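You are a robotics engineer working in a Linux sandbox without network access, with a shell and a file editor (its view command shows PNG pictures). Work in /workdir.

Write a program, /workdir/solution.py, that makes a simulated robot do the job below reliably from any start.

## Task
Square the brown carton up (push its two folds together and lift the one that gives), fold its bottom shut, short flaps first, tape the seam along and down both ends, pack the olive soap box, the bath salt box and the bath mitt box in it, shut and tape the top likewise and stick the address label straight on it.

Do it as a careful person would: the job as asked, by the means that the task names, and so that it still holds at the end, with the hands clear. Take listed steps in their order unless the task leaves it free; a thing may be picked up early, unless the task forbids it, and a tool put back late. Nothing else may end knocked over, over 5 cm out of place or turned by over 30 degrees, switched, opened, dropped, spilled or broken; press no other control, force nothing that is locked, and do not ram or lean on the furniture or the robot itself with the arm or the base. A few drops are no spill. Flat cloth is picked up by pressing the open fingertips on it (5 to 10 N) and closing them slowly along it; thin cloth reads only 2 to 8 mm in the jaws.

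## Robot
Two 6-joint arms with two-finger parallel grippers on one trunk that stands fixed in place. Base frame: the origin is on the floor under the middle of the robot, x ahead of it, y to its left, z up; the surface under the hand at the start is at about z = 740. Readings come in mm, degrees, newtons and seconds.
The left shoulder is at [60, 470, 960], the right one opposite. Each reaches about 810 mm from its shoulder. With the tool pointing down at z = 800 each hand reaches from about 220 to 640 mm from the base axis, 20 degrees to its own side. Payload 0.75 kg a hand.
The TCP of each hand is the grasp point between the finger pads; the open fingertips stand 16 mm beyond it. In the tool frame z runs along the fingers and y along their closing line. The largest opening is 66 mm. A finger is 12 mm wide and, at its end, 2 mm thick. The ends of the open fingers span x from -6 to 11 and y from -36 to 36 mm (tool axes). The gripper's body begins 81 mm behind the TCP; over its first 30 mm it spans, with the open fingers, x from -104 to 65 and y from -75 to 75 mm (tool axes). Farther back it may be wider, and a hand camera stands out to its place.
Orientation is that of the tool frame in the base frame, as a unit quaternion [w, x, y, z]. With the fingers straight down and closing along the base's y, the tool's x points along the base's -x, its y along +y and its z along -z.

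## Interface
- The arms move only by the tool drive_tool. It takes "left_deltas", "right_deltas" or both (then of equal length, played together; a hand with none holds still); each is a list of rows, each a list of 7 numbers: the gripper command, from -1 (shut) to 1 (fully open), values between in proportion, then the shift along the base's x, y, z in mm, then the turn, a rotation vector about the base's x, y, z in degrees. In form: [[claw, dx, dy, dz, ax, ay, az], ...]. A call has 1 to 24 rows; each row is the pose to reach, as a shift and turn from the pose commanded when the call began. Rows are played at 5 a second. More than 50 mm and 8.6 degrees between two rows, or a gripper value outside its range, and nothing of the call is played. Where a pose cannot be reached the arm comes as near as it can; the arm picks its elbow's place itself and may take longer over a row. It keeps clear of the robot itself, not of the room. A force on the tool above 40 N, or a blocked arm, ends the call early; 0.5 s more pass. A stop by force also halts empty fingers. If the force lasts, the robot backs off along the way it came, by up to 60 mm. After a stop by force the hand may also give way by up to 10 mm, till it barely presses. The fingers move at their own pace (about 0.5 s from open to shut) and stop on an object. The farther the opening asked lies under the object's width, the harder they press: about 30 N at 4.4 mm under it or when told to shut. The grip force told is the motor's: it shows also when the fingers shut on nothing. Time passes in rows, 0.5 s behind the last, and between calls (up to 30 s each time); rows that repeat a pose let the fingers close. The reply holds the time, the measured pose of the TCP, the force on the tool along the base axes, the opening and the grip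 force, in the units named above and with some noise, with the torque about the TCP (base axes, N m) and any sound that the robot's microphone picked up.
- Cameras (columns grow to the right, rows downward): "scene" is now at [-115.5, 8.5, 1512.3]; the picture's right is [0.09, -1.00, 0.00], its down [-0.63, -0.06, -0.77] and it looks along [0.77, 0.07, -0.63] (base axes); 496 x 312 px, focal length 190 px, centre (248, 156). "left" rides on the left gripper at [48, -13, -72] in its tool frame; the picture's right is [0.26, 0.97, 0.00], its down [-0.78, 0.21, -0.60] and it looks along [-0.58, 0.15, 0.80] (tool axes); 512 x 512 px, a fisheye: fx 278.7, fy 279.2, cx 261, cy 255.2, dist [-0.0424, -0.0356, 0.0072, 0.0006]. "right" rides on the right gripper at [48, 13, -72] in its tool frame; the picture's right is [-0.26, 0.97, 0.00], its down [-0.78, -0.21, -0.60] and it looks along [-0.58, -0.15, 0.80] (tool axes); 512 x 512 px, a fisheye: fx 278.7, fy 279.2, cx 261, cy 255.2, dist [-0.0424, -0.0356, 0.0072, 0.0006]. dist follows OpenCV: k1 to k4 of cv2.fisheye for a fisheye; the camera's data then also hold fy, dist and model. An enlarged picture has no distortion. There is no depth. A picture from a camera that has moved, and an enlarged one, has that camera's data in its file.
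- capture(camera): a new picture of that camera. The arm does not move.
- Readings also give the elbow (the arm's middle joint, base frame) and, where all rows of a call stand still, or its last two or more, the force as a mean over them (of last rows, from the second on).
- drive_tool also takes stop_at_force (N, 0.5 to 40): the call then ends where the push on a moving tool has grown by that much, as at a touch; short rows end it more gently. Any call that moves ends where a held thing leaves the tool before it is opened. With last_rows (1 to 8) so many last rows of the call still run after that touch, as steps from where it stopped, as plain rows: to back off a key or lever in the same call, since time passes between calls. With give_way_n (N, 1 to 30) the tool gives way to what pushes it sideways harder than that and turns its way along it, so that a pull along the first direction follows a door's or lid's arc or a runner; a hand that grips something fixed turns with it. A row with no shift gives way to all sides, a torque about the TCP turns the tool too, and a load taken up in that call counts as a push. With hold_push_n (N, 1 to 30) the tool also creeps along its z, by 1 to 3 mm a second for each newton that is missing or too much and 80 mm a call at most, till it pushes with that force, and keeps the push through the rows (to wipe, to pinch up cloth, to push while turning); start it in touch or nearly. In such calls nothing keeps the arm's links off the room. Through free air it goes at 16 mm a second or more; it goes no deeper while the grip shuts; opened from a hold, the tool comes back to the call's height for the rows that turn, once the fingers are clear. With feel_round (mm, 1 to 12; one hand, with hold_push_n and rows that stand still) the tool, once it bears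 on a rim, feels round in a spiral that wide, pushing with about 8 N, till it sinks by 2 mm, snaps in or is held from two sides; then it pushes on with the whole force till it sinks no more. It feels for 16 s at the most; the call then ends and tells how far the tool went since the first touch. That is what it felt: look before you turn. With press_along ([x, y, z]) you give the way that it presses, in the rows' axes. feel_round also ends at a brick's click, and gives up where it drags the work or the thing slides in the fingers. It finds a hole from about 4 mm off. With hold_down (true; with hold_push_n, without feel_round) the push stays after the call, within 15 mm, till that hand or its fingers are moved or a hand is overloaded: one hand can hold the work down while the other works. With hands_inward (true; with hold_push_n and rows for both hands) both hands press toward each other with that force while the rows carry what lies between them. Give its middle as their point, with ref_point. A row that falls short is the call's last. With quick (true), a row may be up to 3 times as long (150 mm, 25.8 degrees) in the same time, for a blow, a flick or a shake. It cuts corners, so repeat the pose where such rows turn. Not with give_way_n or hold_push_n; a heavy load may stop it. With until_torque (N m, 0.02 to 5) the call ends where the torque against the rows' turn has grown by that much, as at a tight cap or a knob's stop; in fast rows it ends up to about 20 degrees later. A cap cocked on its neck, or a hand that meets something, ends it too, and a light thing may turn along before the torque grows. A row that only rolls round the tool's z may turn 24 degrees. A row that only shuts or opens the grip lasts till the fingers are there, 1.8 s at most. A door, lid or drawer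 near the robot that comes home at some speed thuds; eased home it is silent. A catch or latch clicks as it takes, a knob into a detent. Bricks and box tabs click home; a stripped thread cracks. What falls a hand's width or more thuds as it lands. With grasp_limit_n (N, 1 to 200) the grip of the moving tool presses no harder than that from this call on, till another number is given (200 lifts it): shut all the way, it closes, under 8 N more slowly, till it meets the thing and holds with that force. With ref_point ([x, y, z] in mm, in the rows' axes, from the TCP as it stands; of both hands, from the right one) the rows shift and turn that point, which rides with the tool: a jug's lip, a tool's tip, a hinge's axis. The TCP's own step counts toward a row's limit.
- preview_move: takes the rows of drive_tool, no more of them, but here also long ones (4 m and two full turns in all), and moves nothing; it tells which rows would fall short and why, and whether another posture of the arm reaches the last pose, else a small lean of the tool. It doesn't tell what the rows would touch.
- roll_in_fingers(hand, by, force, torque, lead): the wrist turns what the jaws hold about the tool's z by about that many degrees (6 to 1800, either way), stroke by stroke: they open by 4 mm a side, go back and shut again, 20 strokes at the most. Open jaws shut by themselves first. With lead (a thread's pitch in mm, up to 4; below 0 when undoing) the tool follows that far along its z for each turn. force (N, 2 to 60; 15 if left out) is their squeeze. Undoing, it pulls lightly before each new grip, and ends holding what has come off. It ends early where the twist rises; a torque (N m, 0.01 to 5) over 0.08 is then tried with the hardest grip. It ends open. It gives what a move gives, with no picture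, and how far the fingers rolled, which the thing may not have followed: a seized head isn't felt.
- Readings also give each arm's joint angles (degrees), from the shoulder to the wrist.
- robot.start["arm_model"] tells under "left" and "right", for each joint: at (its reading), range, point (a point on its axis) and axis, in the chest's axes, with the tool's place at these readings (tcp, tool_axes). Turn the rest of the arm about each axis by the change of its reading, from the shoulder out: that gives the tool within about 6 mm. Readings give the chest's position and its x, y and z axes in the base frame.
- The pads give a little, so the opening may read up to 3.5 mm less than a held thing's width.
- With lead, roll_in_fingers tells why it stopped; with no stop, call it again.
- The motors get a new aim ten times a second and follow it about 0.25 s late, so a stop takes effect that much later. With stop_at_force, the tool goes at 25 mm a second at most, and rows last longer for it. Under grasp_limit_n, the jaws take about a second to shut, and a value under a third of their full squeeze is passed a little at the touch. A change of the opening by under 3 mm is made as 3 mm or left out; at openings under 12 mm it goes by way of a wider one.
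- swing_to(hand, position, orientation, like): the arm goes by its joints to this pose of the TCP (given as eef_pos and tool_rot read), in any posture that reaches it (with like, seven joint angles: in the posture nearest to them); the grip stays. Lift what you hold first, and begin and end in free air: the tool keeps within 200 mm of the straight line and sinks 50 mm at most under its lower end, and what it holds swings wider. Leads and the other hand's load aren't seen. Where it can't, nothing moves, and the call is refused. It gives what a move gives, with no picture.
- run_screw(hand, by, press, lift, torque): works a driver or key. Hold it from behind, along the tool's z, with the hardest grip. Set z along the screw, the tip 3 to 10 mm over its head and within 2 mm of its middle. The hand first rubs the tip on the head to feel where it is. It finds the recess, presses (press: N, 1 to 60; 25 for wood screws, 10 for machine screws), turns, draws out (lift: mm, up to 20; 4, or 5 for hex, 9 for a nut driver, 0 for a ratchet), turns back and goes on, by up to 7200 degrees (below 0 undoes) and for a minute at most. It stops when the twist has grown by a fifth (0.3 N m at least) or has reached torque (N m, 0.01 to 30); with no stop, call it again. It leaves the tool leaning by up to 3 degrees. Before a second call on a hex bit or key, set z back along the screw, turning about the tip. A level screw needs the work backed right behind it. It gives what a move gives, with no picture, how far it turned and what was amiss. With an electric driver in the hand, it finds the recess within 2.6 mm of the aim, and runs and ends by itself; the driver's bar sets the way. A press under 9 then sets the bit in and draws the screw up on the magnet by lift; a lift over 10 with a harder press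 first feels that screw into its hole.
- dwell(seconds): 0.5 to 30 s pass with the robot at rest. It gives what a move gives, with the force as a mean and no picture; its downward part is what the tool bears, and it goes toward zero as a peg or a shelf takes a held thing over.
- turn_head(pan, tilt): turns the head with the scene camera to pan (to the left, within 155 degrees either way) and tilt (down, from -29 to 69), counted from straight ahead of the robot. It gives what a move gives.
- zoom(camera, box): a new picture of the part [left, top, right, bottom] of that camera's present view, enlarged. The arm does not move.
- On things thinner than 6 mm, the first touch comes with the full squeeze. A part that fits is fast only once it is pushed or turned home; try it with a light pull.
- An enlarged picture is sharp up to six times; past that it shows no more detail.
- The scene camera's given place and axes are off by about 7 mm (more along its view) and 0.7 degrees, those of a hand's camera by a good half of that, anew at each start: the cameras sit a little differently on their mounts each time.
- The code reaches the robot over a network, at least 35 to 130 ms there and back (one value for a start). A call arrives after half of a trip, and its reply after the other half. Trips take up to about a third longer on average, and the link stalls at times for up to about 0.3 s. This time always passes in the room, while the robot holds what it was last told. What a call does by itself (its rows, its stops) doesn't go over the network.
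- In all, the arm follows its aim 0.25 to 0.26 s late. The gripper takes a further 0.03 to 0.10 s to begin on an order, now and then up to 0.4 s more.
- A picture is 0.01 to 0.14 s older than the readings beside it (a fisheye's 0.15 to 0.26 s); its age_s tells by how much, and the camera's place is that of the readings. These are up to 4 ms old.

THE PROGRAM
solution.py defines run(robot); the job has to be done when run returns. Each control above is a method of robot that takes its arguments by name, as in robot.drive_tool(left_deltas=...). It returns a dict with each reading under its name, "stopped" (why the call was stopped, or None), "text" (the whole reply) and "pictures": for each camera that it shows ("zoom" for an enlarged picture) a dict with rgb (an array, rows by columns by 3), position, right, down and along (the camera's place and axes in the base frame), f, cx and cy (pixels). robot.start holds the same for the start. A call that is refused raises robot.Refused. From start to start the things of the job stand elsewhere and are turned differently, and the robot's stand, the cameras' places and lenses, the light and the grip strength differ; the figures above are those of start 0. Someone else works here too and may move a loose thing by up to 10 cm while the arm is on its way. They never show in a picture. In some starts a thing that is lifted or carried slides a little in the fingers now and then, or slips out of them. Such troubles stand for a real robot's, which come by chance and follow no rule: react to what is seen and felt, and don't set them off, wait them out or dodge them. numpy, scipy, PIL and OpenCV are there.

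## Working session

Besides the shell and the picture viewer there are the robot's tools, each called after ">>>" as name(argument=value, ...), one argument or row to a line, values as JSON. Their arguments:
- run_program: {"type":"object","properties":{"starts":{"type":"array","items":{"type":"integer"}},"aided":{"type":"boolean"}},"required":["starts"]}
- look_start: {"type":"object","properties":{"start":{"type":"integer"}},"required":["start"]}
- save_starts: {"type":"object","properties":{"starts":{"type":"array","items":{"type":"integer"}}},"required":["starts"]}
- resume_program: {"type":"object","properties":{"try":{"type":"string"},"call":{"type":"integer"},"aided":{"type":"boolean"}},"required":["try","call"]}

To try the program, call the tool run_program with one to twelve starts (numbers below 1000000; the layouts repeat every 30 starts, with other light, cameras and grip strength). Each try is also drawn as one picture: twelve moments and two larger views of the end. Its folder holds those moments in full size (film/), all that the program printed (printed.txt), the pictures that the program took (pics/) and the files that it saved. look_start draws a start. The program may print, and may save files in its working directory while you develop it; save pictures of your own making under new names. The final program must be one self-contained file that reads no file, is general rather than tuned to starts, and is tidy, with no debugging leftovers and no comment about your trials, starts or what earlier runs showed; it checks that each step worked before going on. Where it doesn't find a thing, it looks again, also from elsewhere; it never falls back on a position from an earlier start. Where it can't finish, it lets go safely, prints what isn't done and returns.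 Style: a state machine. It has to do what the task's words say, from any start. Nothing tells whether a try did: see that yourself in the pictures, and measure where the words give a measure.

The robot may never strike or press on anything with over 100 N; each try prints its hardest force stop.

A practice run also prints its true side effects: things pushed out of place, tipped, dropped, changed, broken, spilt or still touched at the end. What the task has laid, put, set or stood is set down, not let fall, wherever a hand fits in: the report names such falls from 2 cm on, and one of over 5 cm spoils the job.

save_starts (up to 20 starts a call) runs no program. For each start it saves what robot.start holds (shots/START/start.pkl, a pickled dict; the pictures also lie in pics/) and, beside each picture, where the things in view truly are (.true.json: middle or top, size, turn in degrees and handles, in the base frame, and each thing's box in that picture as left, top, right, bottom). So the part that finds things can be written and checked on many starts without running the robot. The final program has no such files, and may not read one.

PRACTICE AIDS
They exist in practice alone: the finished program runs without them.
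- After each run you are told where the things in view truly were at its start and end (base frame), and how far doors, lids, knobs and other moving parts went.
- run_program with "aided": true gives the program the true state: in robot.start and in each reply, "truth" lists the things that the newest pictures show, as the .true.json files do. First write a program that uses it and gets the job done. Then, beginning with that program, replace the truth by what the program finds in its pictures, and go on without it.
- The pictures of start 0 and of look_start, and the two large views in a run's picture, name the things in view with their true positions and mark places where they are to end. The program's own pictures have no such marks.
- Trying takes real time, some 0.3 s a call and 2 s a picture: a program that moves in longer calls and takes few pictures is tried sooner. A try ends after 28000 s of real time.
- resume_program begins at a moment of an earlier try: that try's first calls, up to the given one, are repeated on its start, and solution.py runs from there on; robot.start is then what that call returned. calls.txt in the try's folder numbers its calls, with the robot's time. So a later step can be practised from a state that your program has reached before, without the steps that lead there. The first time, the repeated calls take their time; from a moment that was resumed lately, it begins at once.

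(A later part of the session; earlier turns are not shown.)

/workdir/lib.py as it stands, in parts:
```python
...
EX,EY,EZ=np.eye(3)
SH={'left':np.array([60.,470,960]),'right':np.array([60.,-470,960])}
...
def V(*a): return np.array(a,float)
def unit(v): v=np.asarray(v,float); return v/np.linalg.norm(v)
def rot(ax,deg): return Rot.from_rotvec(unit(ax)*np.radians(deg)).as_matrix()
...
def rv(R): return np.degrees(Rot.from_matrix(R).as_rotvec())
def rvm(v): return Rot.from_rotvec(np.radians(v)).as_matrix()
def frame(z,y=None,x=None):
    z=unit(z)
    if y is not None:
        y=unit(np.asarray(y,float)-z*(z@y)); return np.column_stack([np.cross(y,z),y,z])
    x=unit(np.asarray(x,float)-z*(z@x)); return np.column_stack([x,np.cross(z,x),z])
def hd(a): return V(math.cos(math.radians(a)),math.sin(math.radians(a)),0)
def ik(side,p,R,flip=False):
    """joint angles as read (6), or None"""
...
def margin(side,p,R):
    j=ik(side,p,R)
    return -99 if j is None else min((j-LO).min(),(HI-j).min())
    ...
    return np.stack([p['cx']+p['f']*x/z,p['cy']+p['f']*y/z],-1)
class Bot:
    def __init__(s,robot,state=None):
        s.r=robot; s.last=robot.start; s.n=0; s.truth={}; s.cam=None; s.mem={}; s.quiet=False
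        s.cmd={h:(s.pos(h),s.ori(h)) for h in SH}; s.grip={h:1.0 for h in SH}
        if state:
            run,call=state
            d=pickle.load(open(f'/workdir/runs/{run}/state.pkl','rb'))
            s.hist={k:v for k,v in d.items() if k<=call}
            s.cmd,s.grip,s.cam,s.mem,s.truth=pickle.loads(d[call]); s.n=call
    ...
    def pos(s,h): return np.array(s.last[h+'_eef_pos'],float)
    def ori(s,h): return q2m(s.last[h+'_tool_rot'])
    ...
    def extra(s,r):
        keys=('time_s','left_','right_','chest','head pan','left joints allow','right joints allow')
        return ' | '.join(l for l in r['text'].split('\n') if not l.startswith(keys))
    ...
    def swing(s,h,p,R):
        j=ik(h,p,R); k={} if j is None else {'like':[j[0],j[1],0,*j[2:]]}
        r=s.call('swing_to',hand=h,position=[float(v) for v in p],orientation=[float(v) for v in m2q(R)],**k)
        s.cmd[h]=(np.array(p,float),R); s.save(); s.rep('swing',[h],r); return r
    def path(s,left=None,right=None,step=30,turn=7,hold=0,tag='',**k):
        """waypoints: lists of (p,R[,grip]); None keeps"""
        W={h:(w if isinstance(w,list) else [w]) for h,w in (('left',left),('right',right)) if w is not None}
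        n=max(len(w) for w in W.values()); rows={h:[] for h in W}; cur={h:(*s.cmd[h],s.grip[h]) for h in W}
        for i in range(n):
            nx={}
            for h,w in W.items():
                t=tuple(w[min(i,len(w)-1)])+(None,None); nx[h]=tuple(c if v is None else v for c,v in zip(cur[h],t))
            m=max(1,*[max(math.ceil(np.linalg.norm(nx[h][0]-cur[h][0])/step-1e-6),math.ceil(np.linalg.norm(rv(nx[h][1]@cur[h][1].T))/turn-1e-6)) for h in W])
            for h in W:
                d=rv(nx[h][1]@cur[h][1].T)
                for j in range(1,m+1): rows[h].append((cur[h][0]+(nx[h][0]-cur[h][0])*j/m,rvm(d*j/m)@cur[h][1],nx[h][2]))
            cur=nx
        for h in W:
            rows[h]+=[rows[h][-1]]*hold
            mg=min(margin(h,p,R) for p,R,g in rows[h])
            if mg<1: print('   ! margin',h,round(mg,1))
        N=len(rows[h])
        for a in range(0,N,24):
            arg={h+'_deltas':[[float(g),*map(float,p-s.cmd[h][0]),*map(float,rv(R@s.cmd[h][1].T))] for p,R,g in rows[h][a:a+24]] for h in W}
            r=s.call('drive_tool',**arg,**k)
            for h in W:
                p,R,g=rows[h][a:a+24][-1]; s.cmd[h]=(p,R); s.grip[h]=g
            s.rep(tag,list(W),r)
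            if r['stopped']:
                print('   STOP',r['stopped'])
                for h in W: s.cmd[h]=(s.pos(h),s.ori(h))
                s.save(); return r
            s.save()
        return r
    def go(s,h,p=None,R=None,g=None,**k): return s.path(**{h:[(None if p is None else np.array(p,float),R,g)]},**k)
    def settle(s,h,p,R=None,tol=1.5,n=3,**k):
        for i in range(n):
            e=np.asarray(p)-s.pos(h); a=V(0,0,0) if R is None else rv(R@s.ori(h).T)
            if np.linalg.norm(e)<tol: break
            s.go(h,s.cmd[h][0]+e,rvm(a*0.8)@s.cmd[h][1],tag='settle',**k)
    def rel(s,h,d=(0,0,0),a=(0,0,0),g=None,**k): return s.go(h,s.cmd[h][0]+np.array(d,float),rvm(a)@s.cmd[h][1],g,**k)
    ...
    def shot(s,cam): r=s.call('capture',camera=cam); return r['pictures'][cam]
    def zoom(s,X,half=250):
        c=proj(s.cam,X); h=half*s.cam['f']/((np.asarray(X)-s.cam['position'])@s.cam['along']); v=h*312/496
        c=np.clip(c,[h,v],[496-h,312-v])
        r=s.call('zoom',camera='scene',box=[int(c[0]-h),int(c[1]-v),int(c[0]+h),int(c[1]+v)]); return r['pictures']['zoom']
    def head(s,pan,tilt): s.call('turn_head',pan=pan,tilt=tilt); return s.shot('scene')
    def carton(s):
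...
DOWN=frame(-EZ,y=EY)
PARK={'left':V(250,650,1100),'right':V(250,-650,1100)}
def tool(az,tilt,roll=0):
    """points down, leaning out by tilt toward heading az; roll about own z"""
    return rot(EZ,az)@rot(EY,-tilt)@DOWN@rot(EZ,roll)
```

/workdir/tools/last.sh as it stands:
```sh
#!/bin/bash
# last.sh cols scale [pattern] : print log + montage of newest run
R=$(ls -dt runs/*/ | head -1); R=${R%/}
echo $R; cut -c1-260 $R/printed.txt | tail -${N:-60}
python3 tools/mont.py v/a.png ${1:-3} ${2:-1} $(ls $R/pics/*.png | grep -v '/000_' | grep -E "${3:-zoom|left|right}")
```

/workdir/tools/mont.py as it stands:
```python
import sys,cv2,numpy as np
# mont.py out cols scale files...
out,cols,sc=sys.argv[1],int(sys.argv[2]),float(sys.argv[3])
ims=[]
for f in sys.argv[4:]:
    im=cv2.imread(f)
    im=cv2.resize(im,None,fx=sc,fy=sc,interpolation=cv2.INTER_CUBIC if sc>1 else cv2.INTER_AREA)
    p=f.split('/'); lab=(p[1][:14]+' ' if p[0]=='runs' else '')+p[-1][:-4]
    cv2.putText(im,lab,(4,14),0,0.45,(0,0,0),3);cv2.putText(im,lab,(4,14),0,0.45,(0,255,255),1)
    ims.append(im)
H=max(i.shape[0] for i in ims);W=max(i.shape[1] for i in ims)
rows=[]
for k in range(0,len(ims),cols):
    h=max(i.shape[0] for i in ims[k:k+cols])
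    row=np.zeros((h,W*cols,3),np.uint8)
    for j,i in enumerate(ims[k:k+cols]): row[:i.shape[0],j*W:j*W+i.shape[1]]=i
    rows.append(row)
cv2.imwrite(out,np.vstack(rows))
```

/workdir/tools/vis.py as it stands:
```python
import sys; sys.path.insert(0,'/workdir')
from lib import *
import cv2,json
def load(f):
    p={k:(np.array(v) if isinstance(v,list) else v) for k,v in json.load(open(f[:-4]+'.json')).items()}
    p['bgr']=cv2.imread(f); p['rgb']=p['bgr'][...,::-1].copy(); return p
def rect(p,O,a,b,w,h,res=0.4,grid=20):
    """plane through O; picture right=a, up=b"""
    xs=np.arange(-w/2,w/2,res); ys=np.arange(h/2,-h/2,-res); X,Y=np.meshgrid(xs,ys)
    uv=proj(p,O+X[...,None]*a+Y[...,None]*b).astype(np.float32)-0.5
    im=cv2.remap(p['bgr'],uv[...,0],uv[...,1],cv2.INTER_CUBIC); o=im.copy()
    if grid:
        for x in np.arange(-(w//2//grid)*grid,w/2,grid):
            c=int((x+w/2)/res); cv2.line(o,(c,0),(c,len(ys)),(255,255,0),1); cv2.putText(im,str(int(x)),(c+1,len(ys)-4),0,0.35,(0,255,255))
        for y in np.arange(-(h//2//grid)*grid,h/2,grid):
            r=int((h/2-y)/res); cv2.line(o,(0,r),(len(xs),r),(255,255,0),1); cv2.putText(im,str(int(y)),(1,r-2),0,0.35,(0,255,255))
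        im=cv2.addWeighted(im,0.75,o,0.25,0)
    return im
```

View /workdir/v/a.png

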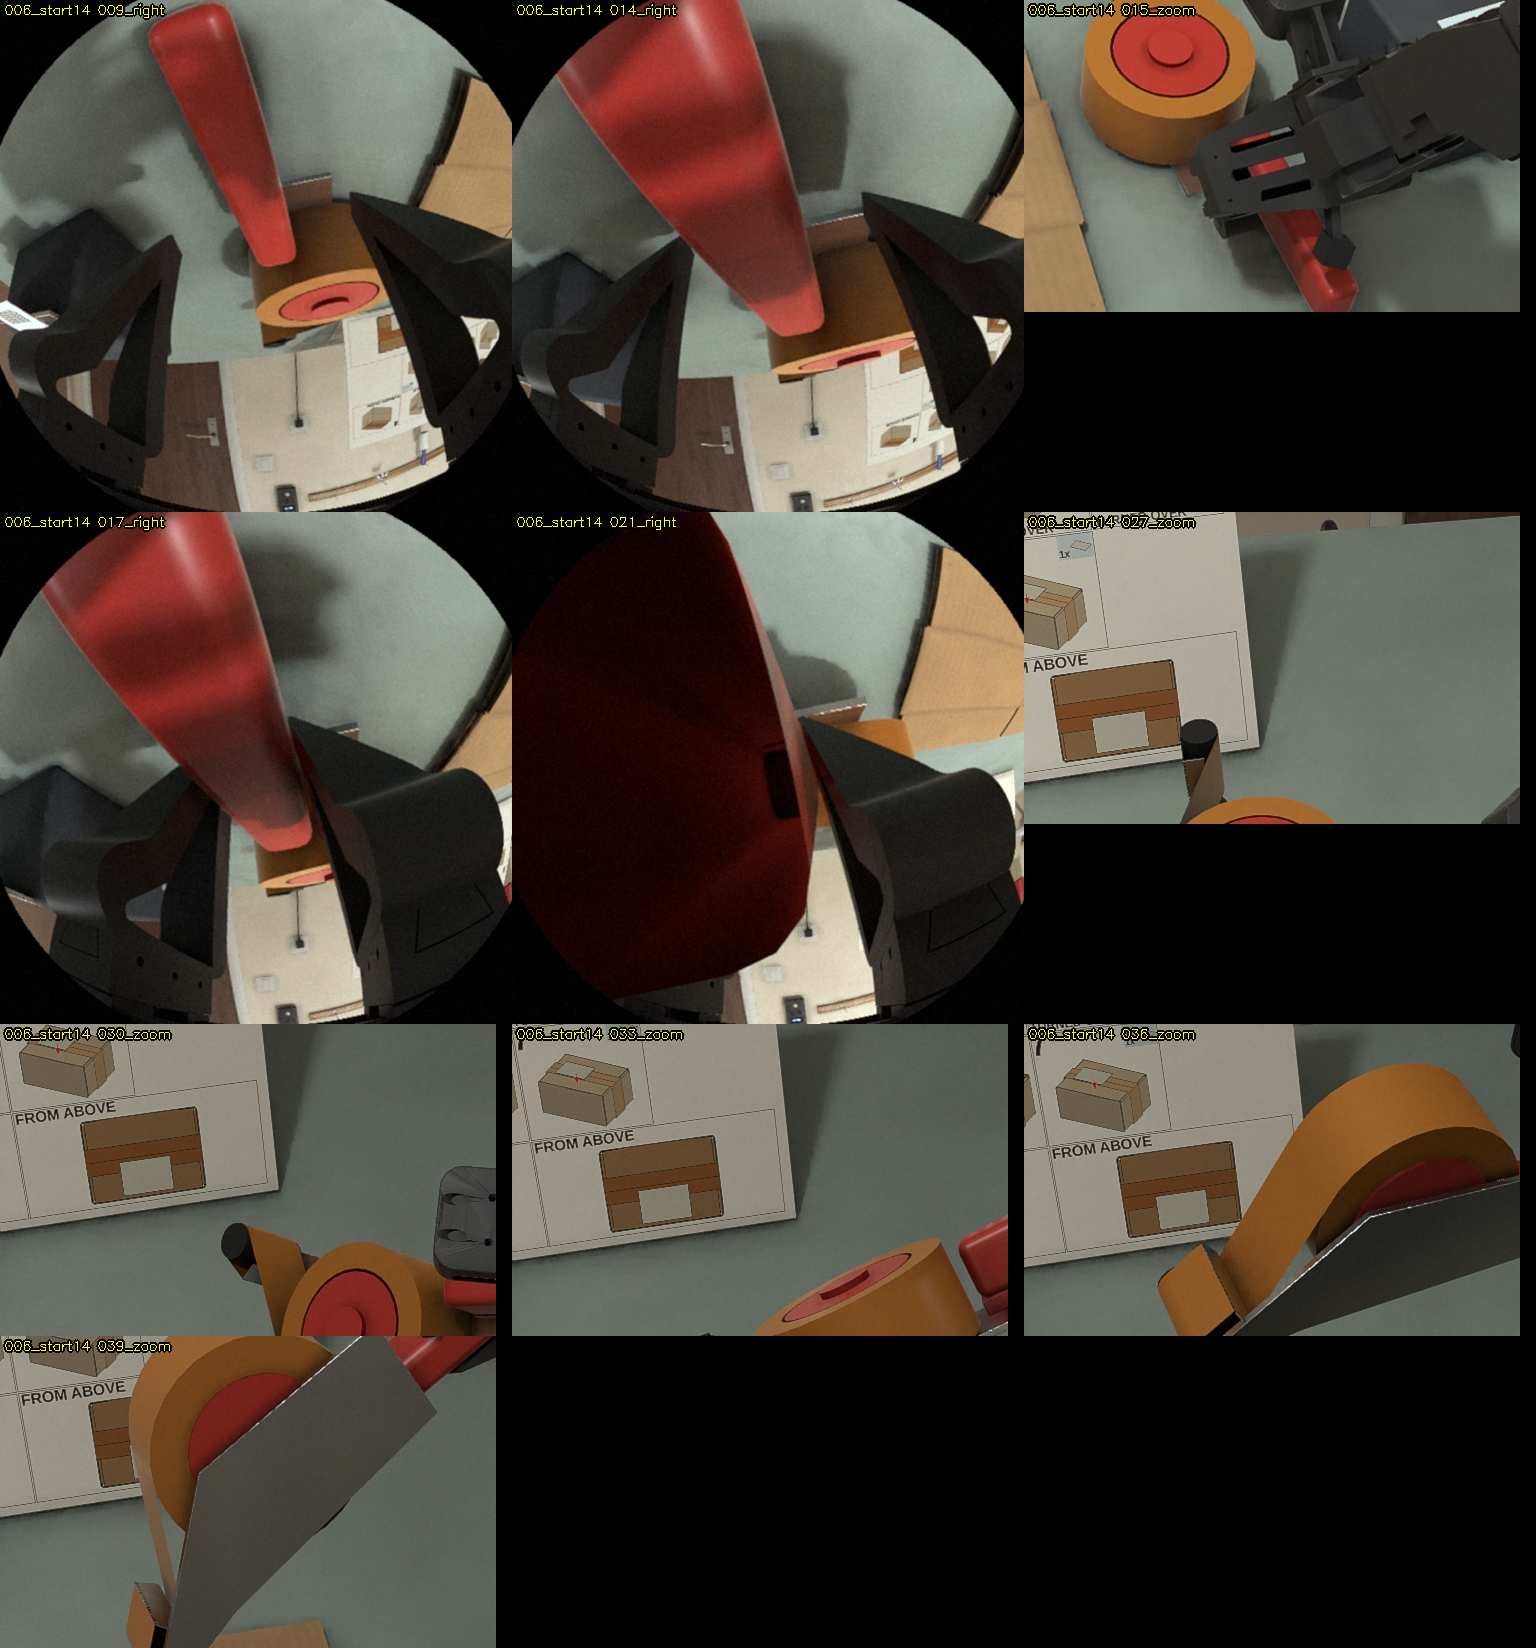

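```bash
cd /workdir && python3 - <<'E'
s=open('lib.py').read()
s=s.replace("class Bot:","""import builtins
def print(*a,**k):
    with open('log.txt','a') as f: builtins.print(*a,**k,file=f)
class Bot:""")
open('lib.py','w').write(s)
s=open('tools/vis.py').read().replace("import cv2,json","import cv2,json\nfrom builtins import print")
open('tools/vis.py','w').write(s)
E
sed -i 's/printed.txt/log.txt/' tools/last.sh
cat > solution.py <<'E'
import sys; sys.path.insert(0,'/workdir')
from lib import *
def run(robot):
    b=Bot(robot,('006_start14',33)); b.quiet=True
    Rtg=tool(10,25).T@rot(EZ,11)@rot(EY,24); nose=Rtg@V(196,-33,0)
    b.head(0,35)
    al=unit(V(400,0,1120)-b.cam['position'])
    base=frame(-al,x=EY)
    for N,Rgun in [(V(400,0,1120),base@rot(EZ,0)),(V(400,0,1120),base@rot(EX,35)),(V(400,0,1120),base@rot(EX,90)),(V(400,0,1120),base@rot(EX,130)),(V(400,0,1120),base@rot(EX,180)),(V(400,0,1120),base@rot(EX,90)@rot(EZ,45))]:
        Rt=Rgun@Rtg.T; p=N-Rt@nose; print(ik('right',p,Rt))
        if margin('right',p,Rt)<0: continue
        b.go('right',p,Rt,step=25,turn=5); b.shot('scene'); t=b.truth['red tape gun']; print(t['centre'],t['yaw'],t['tilt'],t['handles'])
        b.zoom(b.pos('right')+b.ori('right')@(nose*0.92),100)
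E
```

```text
(no output)
```

>>> resume_program(
  try="006_start14",
  call=33,
  aided=true,
)

```text
start 14: the program ran to its end; ended at 59 s after 18 calls; force stops 0; side effects: parcel gun is still touched; picture: runs/007_start14/film.png
truly, at the start (base frame, mm): brown carton middle [399.0, 88.0, 742.0], turned -86.0 degrees; olive soap box middle [389.0, 418.0, 776.0], turned -180.0 degrees; brown carton inside top [357.0, 85.0, 813.0], turned -86.0 degrees; bath salt box middle [349.0, 340.0, 781.0], turned -180.0 degrees; bath mitt box middle [384.0, 262.0, 779.0], turned -180.0 degrees; address label middle [406.0, -430.0, 815.0], turned -78.0 degrees; gift board middle [369.0, 340.0, 744.0], turned -180.0 degrees; brown carton left wall middle [397.0, 118.0, 748.0], turned to 2.0 degrees (shut 90.0, open 0.0); brown carton left bottom flap middle [317.0, 113.0, 748.0], turned to 0.0 degrees (shut 90.0, open 0.0); brown carton back bottom flap middle [325.0, -57.0, 751.0], turned to 0.0 degrees (shut 90.0, open 0.0); brown carton left top flap middle [477.0, 124.0, 748.0], turned to 0.0 degrees (shut 90.0, open 0.0); brown carton front bottom flap middle [316.0, 82.0, 742.0], turned to 0.0 degrees (shut 90.0, open 0.0); brown carton back wall middle [409.0, -51.0, 751.0], turned to 178.0 degrees (shut 90.0, open 0.0); brown carton front top flap middle [483.0, 94.0, 742.0], turned to 0.0 degrees (shut 90.0, open 0.0); brown carton back top flap middle [493.0, -45.0, 751.0], turned to 0.0 degrees (shut 90.0, open 0.0); red tape gun middle [426.0, -241.0, 769.0], turned 10.0 degrees
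truly, at the end (base frame, mm): brown carton middle [399.0, 88.0, 742.0], turned -86.0 degrees; olive soap box middle [389.0, 418.0, 776.0], turned -180.0 degrees; brown carton inside top [357.0, 85.0, 813.0], turned -86.0 degrees; bath salt box middle [349.0, 340.0, 781.0], turned -180.0 degrees; bath mitt box middle [384.0, 262.0, 779.0], turned -180.0 degrees; address label middle [406.0, -430.0, 815.0], turned -78.0 degrees; red tape gun middle [432.0, -135.0, 1168.0], turned 97.0 degrees; brown carton back wall middle [409.0, -51.0, 751.0], turned to 178.0 degrees (shut 90.0, open 0.0); label feeder middle [443.0, -421.0, 777.0], turned -78.0 degrees; brown carton back top flap middle [493.0, -45.0, 751.0], turned to 0.0 degrees (shut 90.0, open 0.0); brown carton back bottom flap middle [325.0, -57.0, 751.0], turned to 0.0 degrees (shut 90.0, open 0.0)
truly, parts that move: brown carton left wall turns from 90 (shut) to 0 (open) degrees: 2 at the start, 2 to 2 on the way, 2 at the end; brown carton left bottom flap turns from 90 (shut) to 0 (open) degrees: 0 at the start, 0 to 0 on the way, 0 at the end; brown carton back bottom flap turns from 90 (shut) to 0 (open) degrees: 0 at the start, 0 to 0 on the way, 0 at the end; brown carton left top flap turns from 90 (shut) to 0 (open) degrees: 0 at the start, 0 to 0 on the way, 0 at the end; brown carton front bottom flap turns from 90 (shut) to 0 (open) degrees: 0 at the start, 0 to 0 on the way, 0 at the end; brown carton back wall turns from 90 (shut) to 0 (open) degrees: 178 at the start, 178 to 178 on the way, 178 at the end; brown carton front top flap turns from 90 (shut) to 0 (open) degrees: 0 at the start, 0 to 0 on the way, 0 at the end; brown carton back top flap turns from 90 (shut) to 0 (open) degrees: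 0 at the start, 0 to 0 on the way, 0 at the end
```

```bash
cd /workdir && tools/last.sh 2 1.5 zoom
```

```text
runs/007_start14
[  29.8  -18.4  125.9   71.8   24.6 -139.6]
[384.0, -134.0, 1061.0] 79.0 55 [[377.0, -225.0, 1089.0]]
[ 24.6 -11.8 107.7  46.6  56.1 -89.2]
[353.0, -130.0, 1091.0] 86.0 23 [[364.0, -222.0, 1115.0]]
[ 17.4  10.2  79.8  58.1  98.8 -48.8]
[355.0, -130.0, 1140.0] 97.0 37 [[380.0, -221.0, 1143.0]]
[ 15.   24.4  70.9  78.5 114.1 -17.8]
[382.0, -130.0, 1168.0] 100.0 76 [[403.0, -222.0, 1152.0]]
[ 14.9  30.9  82.6 105.6 116.4  15.5]
[432.0, -135.0, 1168.0] 97.0 125 [[432.0, -225.0, 1140.0]]
None
```

View /workdir/v/a.png

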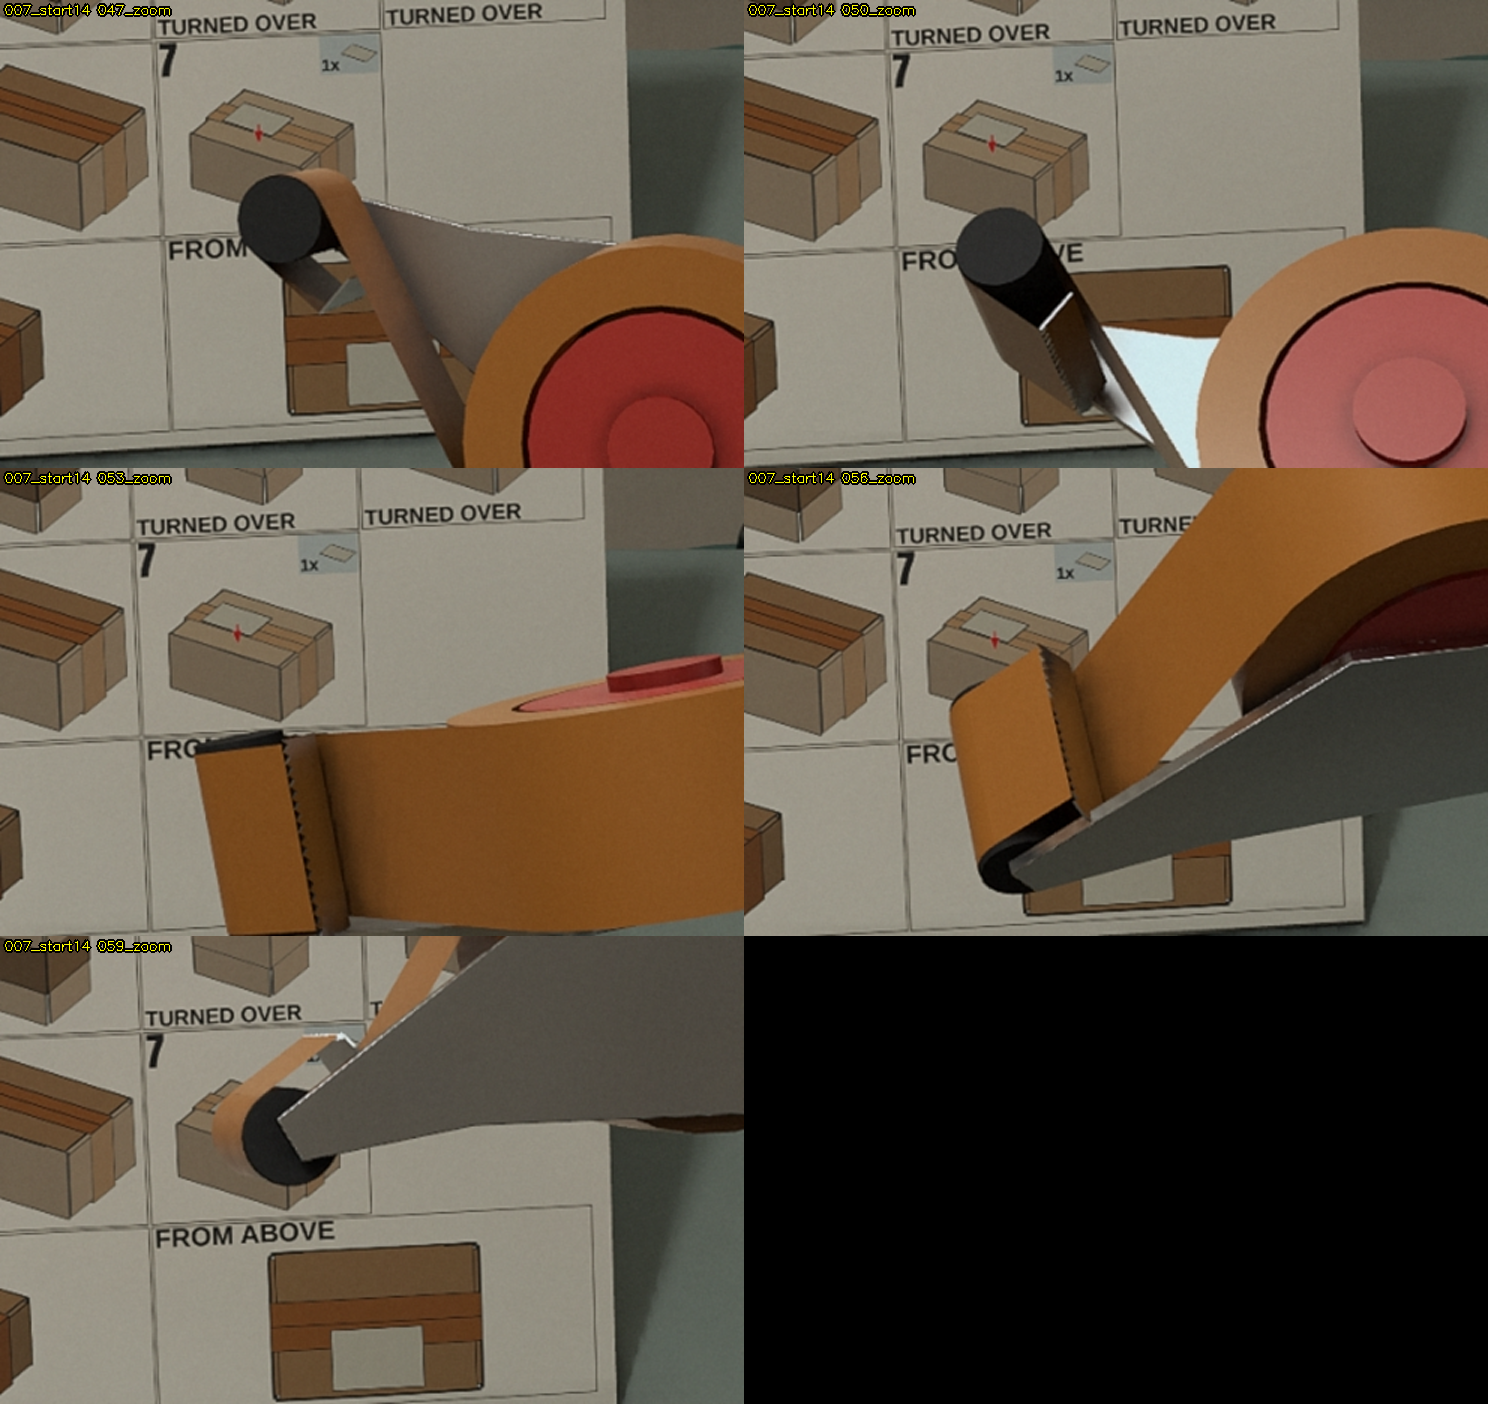

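```bash
cd /workdir && python3 - <<'E'
import sys; sys.path.insert(0,'/workdir/tools')
from vis import *
from scipy.optimize import least_squares
out=[]
for f,c,yaw,tilt,hn,zz,sg in [('047',[384,-134,1061],79,55,[377,-225,1089],25,1),('050',[353,-130,1091],86,23,[364,-222,1115],25,1),('059',[432,-135,1168],97,125,[432,-225,1140],-27,-1)]:
    p=load(f'runs/007_start14/pics/{f}_zoom.png'); c=V(*c);hn=V(*hn)
    def res(v):
        R=rvm(v); return [*(R@V(-93.6,-18,0)-(hn-c)),(math.degrees(math.acos(R[2,2]))-tilt)*1.5,(math.degrees(math.atan2(R[1,0],R[0,0]))-yaw)*1.5]
    best=min((least_squares(res,np.random.uniform(-150,150,3)) for i in range(30)),key=lambda r:r.cost); R=rvm(best.x); print(best.cost,R.round(2).tolist())
    out.append(rect(p,c+R@V(90,-10,zz),R[:,0],R[:,1],200,140,0.3,10))
cv2.imwrite('v/a.png',np.hstack(out[1:]))
E
```

```text
0.012019893801469901 [[0.19, -0.59, -0.78], [0.97, -0.0, 0.24], [-0.14, -0.81, 0.57]]
0.08029813639652443 [[0.07, -0.96, 0.28], [0.95, 0.15, 0.27], [-0.3, 0.25, 0.92]]
0.5955777097219732 [[-0.11, 0.59, -0.8], [0.89, 0.41, 0.18], [0.44, -0.69, -0.57]]
```

View /workdir/v/a.png

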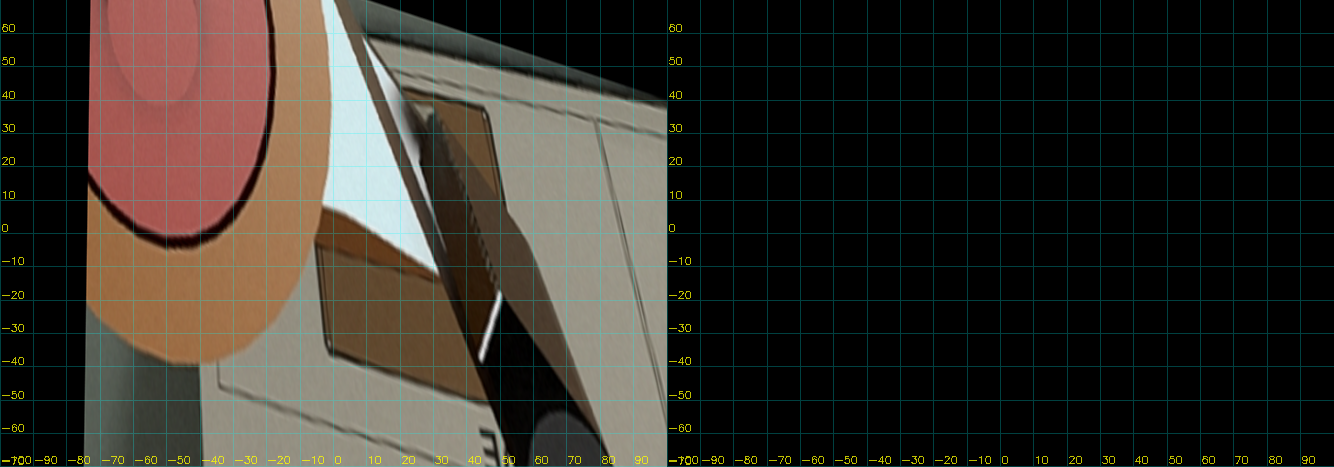

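```bash
cd /workdir && python3 - <<'E'
import sys; sys.path.insert(0,'/workdir/tools')
from vis import *
from scipy.optimize import least_squares
out=[]
for f,c,yaw,tilt,hn,zz,sg in [('047',[384,-134,1061],79,55,[377,-225,1089],25,-1),('050',[353,-130,1091],86,23,[364,-222,1115],25,-1),('059',[432,-135,1168],97,125,[432,-225,1140],-27,1)]:
    p=load(f'runs/007_start14/pics/{f}_zoom.png'); c=V(*c);hn=V(*hn)
    def res(v):
        R=rvm(v); return [*(R@V(-93.6,-18,0)-(hn-c)),(math.degrees(math.acos(R[2,2]))-tilt)*1.5,(math.degrees(math.atan2(R[1,0],R[0,0]))-yaw)*1.5]
    best=min((least_squares(res,np.random.uniform(-150,150,3)) for i in range(30)),key=lambda r:r.cost+100*(rvm(r.x)[0,2]*sg<0)); R=rvm(best.x); print(best.cost,R.round(2).tolist())
    out.append(rect(p,c+R@V(100,-20,zz),R[:,0],R[:,1],150,120,0.3,10))
cv2.imwrite('v/a.png',np.hstack(out))
E
```

```text
0.012019893801469783 [[0.19, -0.59, -0.78], [0.97, -0.0, 0.24], [-0.14, -0.81, 0.57]]
0.12619608375029484 [[0.07, -0.94, -0.33], [0.98, -0.0, 0.2], [-0.19, -0.34, 0.92]]
0.6616769453460177 [[-0.12, 0.59, 0.8], [0.98, -0.05, 0.18], [0.15, 0.81, -0.57]]
```

View /workdir/v/a.png

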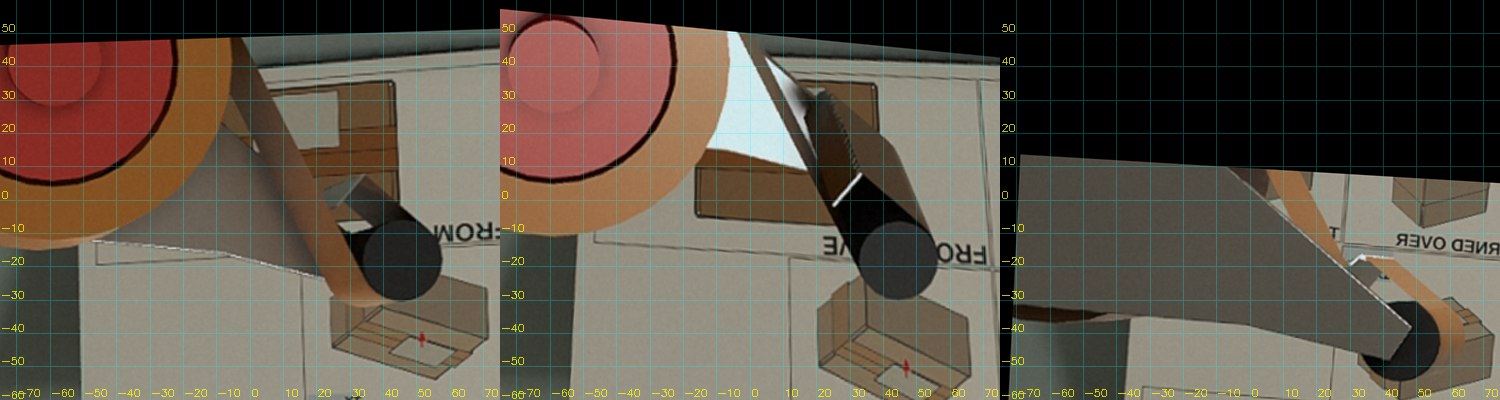

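```bash
cd /workdir
cat > solution.py <<'E'
import sys; sys.path.insert(0,'/workdir')
from lib import *
def run(robot):
    b=Bot(robot)
    for h in SH: b.swing(h,PARK[h],DOWN)
    b.head(0,52)
    t=b.truth['brown carton']; C=V(*t['centre'][:2],740); u=hd(t['yaw']); v=np.cross(EZ,u)
    RL=tool(t['yaw'],40); RR=tool(t['yaw']+180,35,-90)
    tl=lambda p:p-16*RL[:,2]; tr=lambda p:p-16*RR[:,2]
    L=C-u*118; Rr=C+u*258
    b.swing('left',tl(L+EZ*90),RL); b.swing('right',tr(Rr+EZ*90),RR)
    b.path(left=(tl(L+EZ*30),RL,1),right=(tr(Rr+EZ*30),RR,-1),hold=2)
    b.settle('left',tl(L+EZ*22)); b.settle('right',tr(Rr+EZ*20))
    for i in range(3):
        b.path(left=(b.cmd['left'][0]-EZ*7,None),right=(b.cmd['right'][0]-EZ*7,None),tag='down')
    b.zoom(C+u*70,260); b.carton()
    for i in range(5):
        b.path(left=(b.cmd['left'][0]+u*6,None),right=(b.cmd['right'][0]-u*6,None),tag='in'); b.carton()
    b.zoom(C+u*70,260); b.shot('left'); b.shot('right')
E
```

```text
(no output)
```

>>> run_program(
  starts=[6],
  aided=true,
)

```text
start 6: the program ran to its end; ended at 22 s after 22 calls; force stops 1, the hardest at 40 N; side effects: none; picture: runs/008_start6/film.png
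truly, at the start (base frame, mm): brown carton middle [372.0, 64.0, 742.0], turned -96.0 degrees; olive soap box middle [434.0, 440.0, 776.0], turned -156.0 degrees; brown carton inside top [330.0, 68.0, 813.0], turned -96.0 degrees; bath salt box middle [430.0, 353.0, 781.0], turned -156.0 degrees; bath mitt box middle [494.0, 296.0, 779.0], turned -156.0 degrees; address label middle [432.0, -455.0, 815.0], turned -90.0 degrees; brown carton back wall middle [358.0, -75.0, 751.0], turned to 178.0 degrees (shut 90.0, open 0.0); brown carton back bottom flap middle [275.0, -67.0, 751.0], turned to 0.0 degrees (shut 90.0, open 0.0); brown carton back top flap middle [442.0, -83.0, 751.0], turned to 0.0 degrees (shut 90.0, open 0.0); brown carton left wall middle [375.0, 94.0, 748.0], turned to 2.0 degrees (shut 90.0, open 0.0); brown carton front bottom flap middle [288.0, 72.0, 742.0], turned to 0.0 degrees (shut 90.0, open 0.0); brown carton left bottom flap middle [295.0, 102.0, 748.0], turned to 0.0 degrees (shut 90.0, open 0.0); brown carton front top flap middle [455.0, 56.0, 742.0], turned to 0.0 degrees (shut 90.0, open 0.0); brown carton left top flap middle [454.0, 87.0, 748.0], turned to 0.0 degrees (shut 90.0, open 0.0); gift board middle [448.0, 361.0, 744.0], turned -156.0 degrees; red tape gun middle [420.0, -310.0, 769.0], turned 0.0 degrees
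truly, at the end (base frame, mm): brown carton middle [372.0, 64.0, 742.0], turned -96.0 degrees; olive soap box middle [434.0, 440.0, 776.0], turned -156.0 degrees; brown carton inside top [330.0, 68.0, 813.0], turned -96.0 degrees; bath salt box middle [430.0, 353.0, 781.0], turned -156.0 degrees; bath mitt box middle [494.0, 296.0, 779.0], turned -156.0 degrees; address label middle [432.0, -455.0, 815.0], turned -90.0 degrees; brown carton right wall middle [355.0, -105.0, 744.0], turned to 2.0 degrees (shut 90.0, open 0.0); brown carton left wall middle [375.0, 94.0, 748.0], turned to 2.0 degrees (shut 90.0, open 0.0); brown carton back wall middle [358.0, -75.0, 751.0], turned to 178.0 degrees (shut 90.0, open 0.0); brown carton right bottom flap middle [276.0, -97.0, 744.0], turned to -0.0 degrees (shut 90.0, open 0.0); brown carton right top flap middle [435.0, -113.0, 744.0], turned to -0.0 degrees (shut 90.0, open 0.0); brown carton left top flap middle [454.0, 87.0, 748.0], turned to 0.0 degrees (shut 90.0, open 0.0); brown carton left bottom flap middle [295.0, 102.0, 748.0], turned to 0.0 degrees (shut 90.0, open 0.0); brown carton back bottom flap middle [275.0, -67.0, 751.0], turned to 0.0 degrees (shut 90.0, open 0.0); red tape gun middle [419.0, -312.0, 769.0], turned 3.0 degrees; brown carton back top flap middle [442.0, -83.0, 751.0], turned to 0.0 degrees (shut 90.0, open 0.0)
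truly, parts that move: brown carton back wall turns from 90 (shut) to 0 (open) degrees: 178 at the start, 178 to 178 on the way, 178 at the end; brown carton back bottom flap turns from 90 (shut) to 0 (open) degrees: 0 at the start, 0 to 0 on the way, 0 at the end; brown carton back top flap turns from 90 (shut) to 0 (open) degrees: 0 at the start, 0 to 0 on the way, 0 at the end; brown carton left wall turns from 90 (shut) to 0 (open) degrees: 2 at the start, 2 to 2 on the way, 2 at the end; brown carton front bottom flap turns from 90 (shut) to 0 (open) degrees: 0 at the start, 0 to 0 on the way, 0 at the end; brown carton left bottom flap turns from 90 (shut) to 0 (open) degrees: 0 at the start, 0 to 0 on the way, 0 at the end; brown carton front top flap turns from 90 (shut) to 0 (open) degrees: 0 at the start, 0 to 0 on the way, 0 at the end; brown carton left top flap turns from 90 (shut) to 0 (open) degrees: 0 at the start, 0 to 0 on the way, 0 at the end
```

```bash
cd /workdir && tools/last.sh 4 0.8
```

```text
runs/008_start6
[1] t=2.1 swing L p=[ 250.6  649.  1091.1] e=[ 0.6 -1.  -8.9] a=[-1.3  1.3 -0.1] F=[ 1.7  0.2 -5.3] w=66.0 
[2] t=4.8 swing R p=[ 252.8 -651.9 1095.7] e=[ 2.8 -1.9 -4.3] a=[0.3 0.5 0.1] F=[ 5.6 -4.5  3.5] w=66.0 
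[5] t=8.2 swing L p=[385.4 192.7 840.4] e=[-0.   1.1 -1.9] a=[ 0.3  0.3 -0.1] F=[1.8 0.5 3.6] w=66.0 
[6] t=11.6 swing R p=[ 343.6 -202.7  841.9] e=[-0.5 -1.  -1.2] a=[-0.3 -0.   0.3] F=[-0.7  0.9  3. ] w=66.0 
[7] t=13.0  L p=[383.2 193.7 778.8] e=[-2.2  2.1 -3.5] a=[ 0.5  0.7 -0.2] F=[-1.8  1.1  3.1] w=66.0 R p=[ 344.4 -201.4  782.6] e=[ 0.3  0.3 -0.5] a=[-0.3  0.3  0.4] F=[0.8 0.  3.2] w=0.0 
[8] t=13.8 settle L p=[383.2 193.7 773.3] e=[-4.4  4.2 -4.4] a=[0.6 1.  0. ] F=[-4.7  2.9  3.9] w=66.0 
[9] t=14.5 settle L p=[385.7 190.4 774.5] e=[-4.1  3.1 -4.2] a=[0.6 0.8 0.1] F=[-6.   2.4  3.3] w=66.0 
[10] t=15.3 settle R p=[ 343.2 -201.7  773. ] e=[-0.8  0.1 -0.9] a=[-0.3  0.4  0.7] F=[1.7 0.3 3.2] w=0.0 
[11] t=16.1 down L p=[385.1 190.5 768.1] e=[-4.7  3.2 -3.6] a=[ 0.6  0.9 -0.1] F=[-4.6  2.9  4.2] w=66.0 R p=[ 342.4 -202.4  765. ] e=[-1.6 -0.6 -1.9] a=[-0.4  0.4  0.6] F=[ 0.  -0.1  3. ] w=0.0 
[12] t=16.9 down L p=[384.3 190.8 760.6] e=[-5.5  3.5 -4.1] a=[ 0.6  1.1 -0.2] F=[-6.4  3.2  4.4] w=66.0 R p=[ 341.3 -202.5  757.6] e=[-2.7 -0.7 -2.3] a=[-0.4  0.5  0.5] F=[ 0.2 -0.6  5.5] w=0.0 
[13] t=17.8 down L p=[385.1 190.9 757.8] e=[-4.7  3.6  0.1] a=[ 0.4  0.8 -0.5] F=[-9.6  7.3 13.6] w=65.0 R p=[ 342.1 -201.2  753.4] e=[-1.9  0.6  0.5] a=[ 0.1 -0.1  0.6] F=[-6.3 -6.2 17.7] w=0.0 
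   T[14] C=[372.0, 64.0, 742.0] yaw=-96.0 tilt=0 in=[330.0, 68.0, 813.0] BW=178 BBF=0 BTF=0 LW=2 FBF=0 LBF=0 FTF=0 LTF=0
[15] t=18.7 in L p=[385.7 190.7 757.8] e=[-3.5  9.3  0.1] a=[ 0.4  0.9 -0.1] F=[-16.3  13.6  20.9] w=64.0 R p=[ 342.3 -201.2  753.3] e=[-2.4 -5.3  0.4] a=[ 0.2 -0.1  0.5] F=[-12.7 -13.4  22.4] w=0.0 
   T[15] C=[372.0, 64.0, 742.0] yaw=-96.0 tilt=0 in=[330.0, 68.0, 813.0] BW=178 BBF=0 BTF=0 LW=2 FBF=0 LBF=0 FTF=0 LTF=0
[16] t=19.4 in L p=[386.4 190.1 758. ] e=[-2.2 14.7  0.3] a=[0.3 1.4 0.8] F=[-19.   20.2  23.9] w=63.4 R p=[ 342.6 -201.1  753.2] e=[ -2.7 -11.2   0.3] a=[ 0.1  0.5 -0.3] F=[-18.4 -21.9  28.9] w=0.0 
   T[16] C=[372.0, 64.0, 742.0] yaw=-96.0 tilt=0 in=[330.0, 68.0, 813.0] BW=178 BBF=0 BTF=0 LW=2 FBF=0 LBF=0 FTF=0 LTF=0
[17] t=20.2 in L p=[385.4 190.1 758.6] e=[-2.5 20.7  0.9] a=[0.2 1.6 0.6] F=[-2.1  1.9  4.3] w=64.8 R p=[ 344.1 -198.4  756.2] e=[ -1.8 -14.5   3.3] a=[ 0.6  0.5 -0.2] F=[-0.7  0.6  2. ] w=0.0 stops so far: 1, the hardest at 40 N | stopped in row 1 (right hand
   STOP stopped in row 1 (right hand): the force on the tool passed its limit at 40 N (the readings are from after the stop); the commanded pose is now the measured one
   T[17] C=[372.0, 64.0, 742.0] yaw=-96.0 tilt=0 in=[330.0, 68.0, 813.0] BW=178 BBF=0 BTF=0 LW=2 FBF=0 LBF=0 FTF=0 LTF=0
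[18] t=21.0 in L p=[385.4 190.  758.5] e=[ 0.6  5.9 -0.1] a=[0.2 0.  0.1] F=[-6.9  7.9  9.3] w=65.0 R p=[ 342.1 -196.3  754.8] e=[-2.6 -3.9 -1.4] a=[-0.3  0.5 -0.2] F=[-4.7 -2.9  3.8] w=0.0 stops so far: 1, the hardest at 40 N
   T[18] C=[372.0, 64.0, 742.0] yaw=-96.0 tilt=0 in=[330.0, 68.0, 813.0] BW=178 BBF=0 BTF=0 LW=2 FBF=0 LBF=0 FTF=0 LTF=0
[19] t=22.1 in L p=[386.2 189.1 759. ] e=[ 2.1 10.9  0.4] a=[0.3 0.5 1.1] F=[-10.3  13.4  14.1] w=64.3 R p=[ 342.7 -190.2  754.9] e=[-2.7 -3.7 -1.3] a=[-0.5  0.3 -0.1] F=[-4.2 -3.5  5.1] w=0.0 stops so far: 1, the hardest at 40 N
   T[19] C=[372.0, 64.0, 742.0] yaw=-96.0 tilt=0 in=[330.0, 68.0, 813.0] BW=178 BBF=0 BTF=0 LW=2 FBF=0 LBF=0 FTF=0 LTF=0
```

View /workdir/v/a.png

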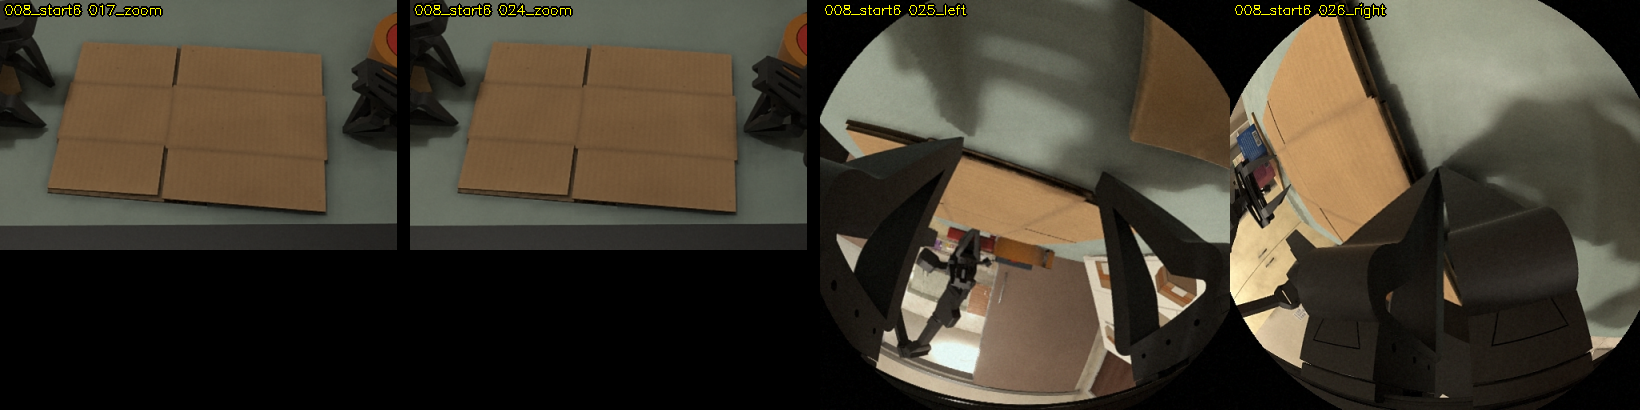

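```bash
cd /workdir && python3 - <<'E'
s=open('lib.py').read()
s=s.replace("""o+=f" {h[0].upper()} p={s.pos(h)} e={s.pos(h)-s.cmd[h][0]} a={rv(s.ori(h)@s.cmd[h][1].T)} F={np.array(r[h+'_force'])} w={r[h+'_width']}\"""","""o+=f" {h[0].upper()} p{ii(s.pos(h))} e{ii(s.pos(h)-s.cmd[h][0])} F{ii(r[h+'_force'])} w{r[h+'_width']:.0f}\"""")
s=s.replace("class Bot:","def ii(v): return '('+','.join(str(int(round(x))) for x in v)+')'\nclass Bot:")
s=s.replace("keys=('time_s',","keys=('stops so far','time_s',")
s=s.replace("""o+=f" C={t['centre']} yaw={t['yaw']} tilt={t['tilt']}\"""","""o+=f" C{ii(t['centre'])} yaw={t['yaw']:.0f} tilt={t['tilt']}\"""").replace("""o+=f" in={t['top']}\"""","""o+=f" in{ii(t['top'])}\"""")
s=s.replace("                print('   STOP',r['stopped'])\n","")
open('lib.py','w').write(s)
E
cat > solution.py <<'E'
import sys; sys.path.insert(0,'/workdir')
from lib import *
def run(robot):
    b=Bot(robot,('008_start6',12))
    t=b.truth['brown carton']; C=V(*t['centre'][:2],740); u=hd(t['yaw']); v=np.cross(EZ,u)
    b.shot('scene')
    b.path(left=(b.cmd['left'][0]+u*14+EZ*1,None),right=(b.cmd['right'][0]-u*14+EZ*2,None),tag='in'); b.carton()
    for i in range(5):
        b.path(left=(b.cmd['left'][0]+u*4,None),right=(b.cmd['right'][0]-u*4,None),tag='in'); b.carton()
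    b.zoom(C+u*70,260); b.shot('left'); b.shot('right')
    for i in range(5):
        b.rel('right',-u*2+EZ*8,tag='up'); b.carton()
    b.zoom(C+u*70,260)
E
```

```text
(no output)
```

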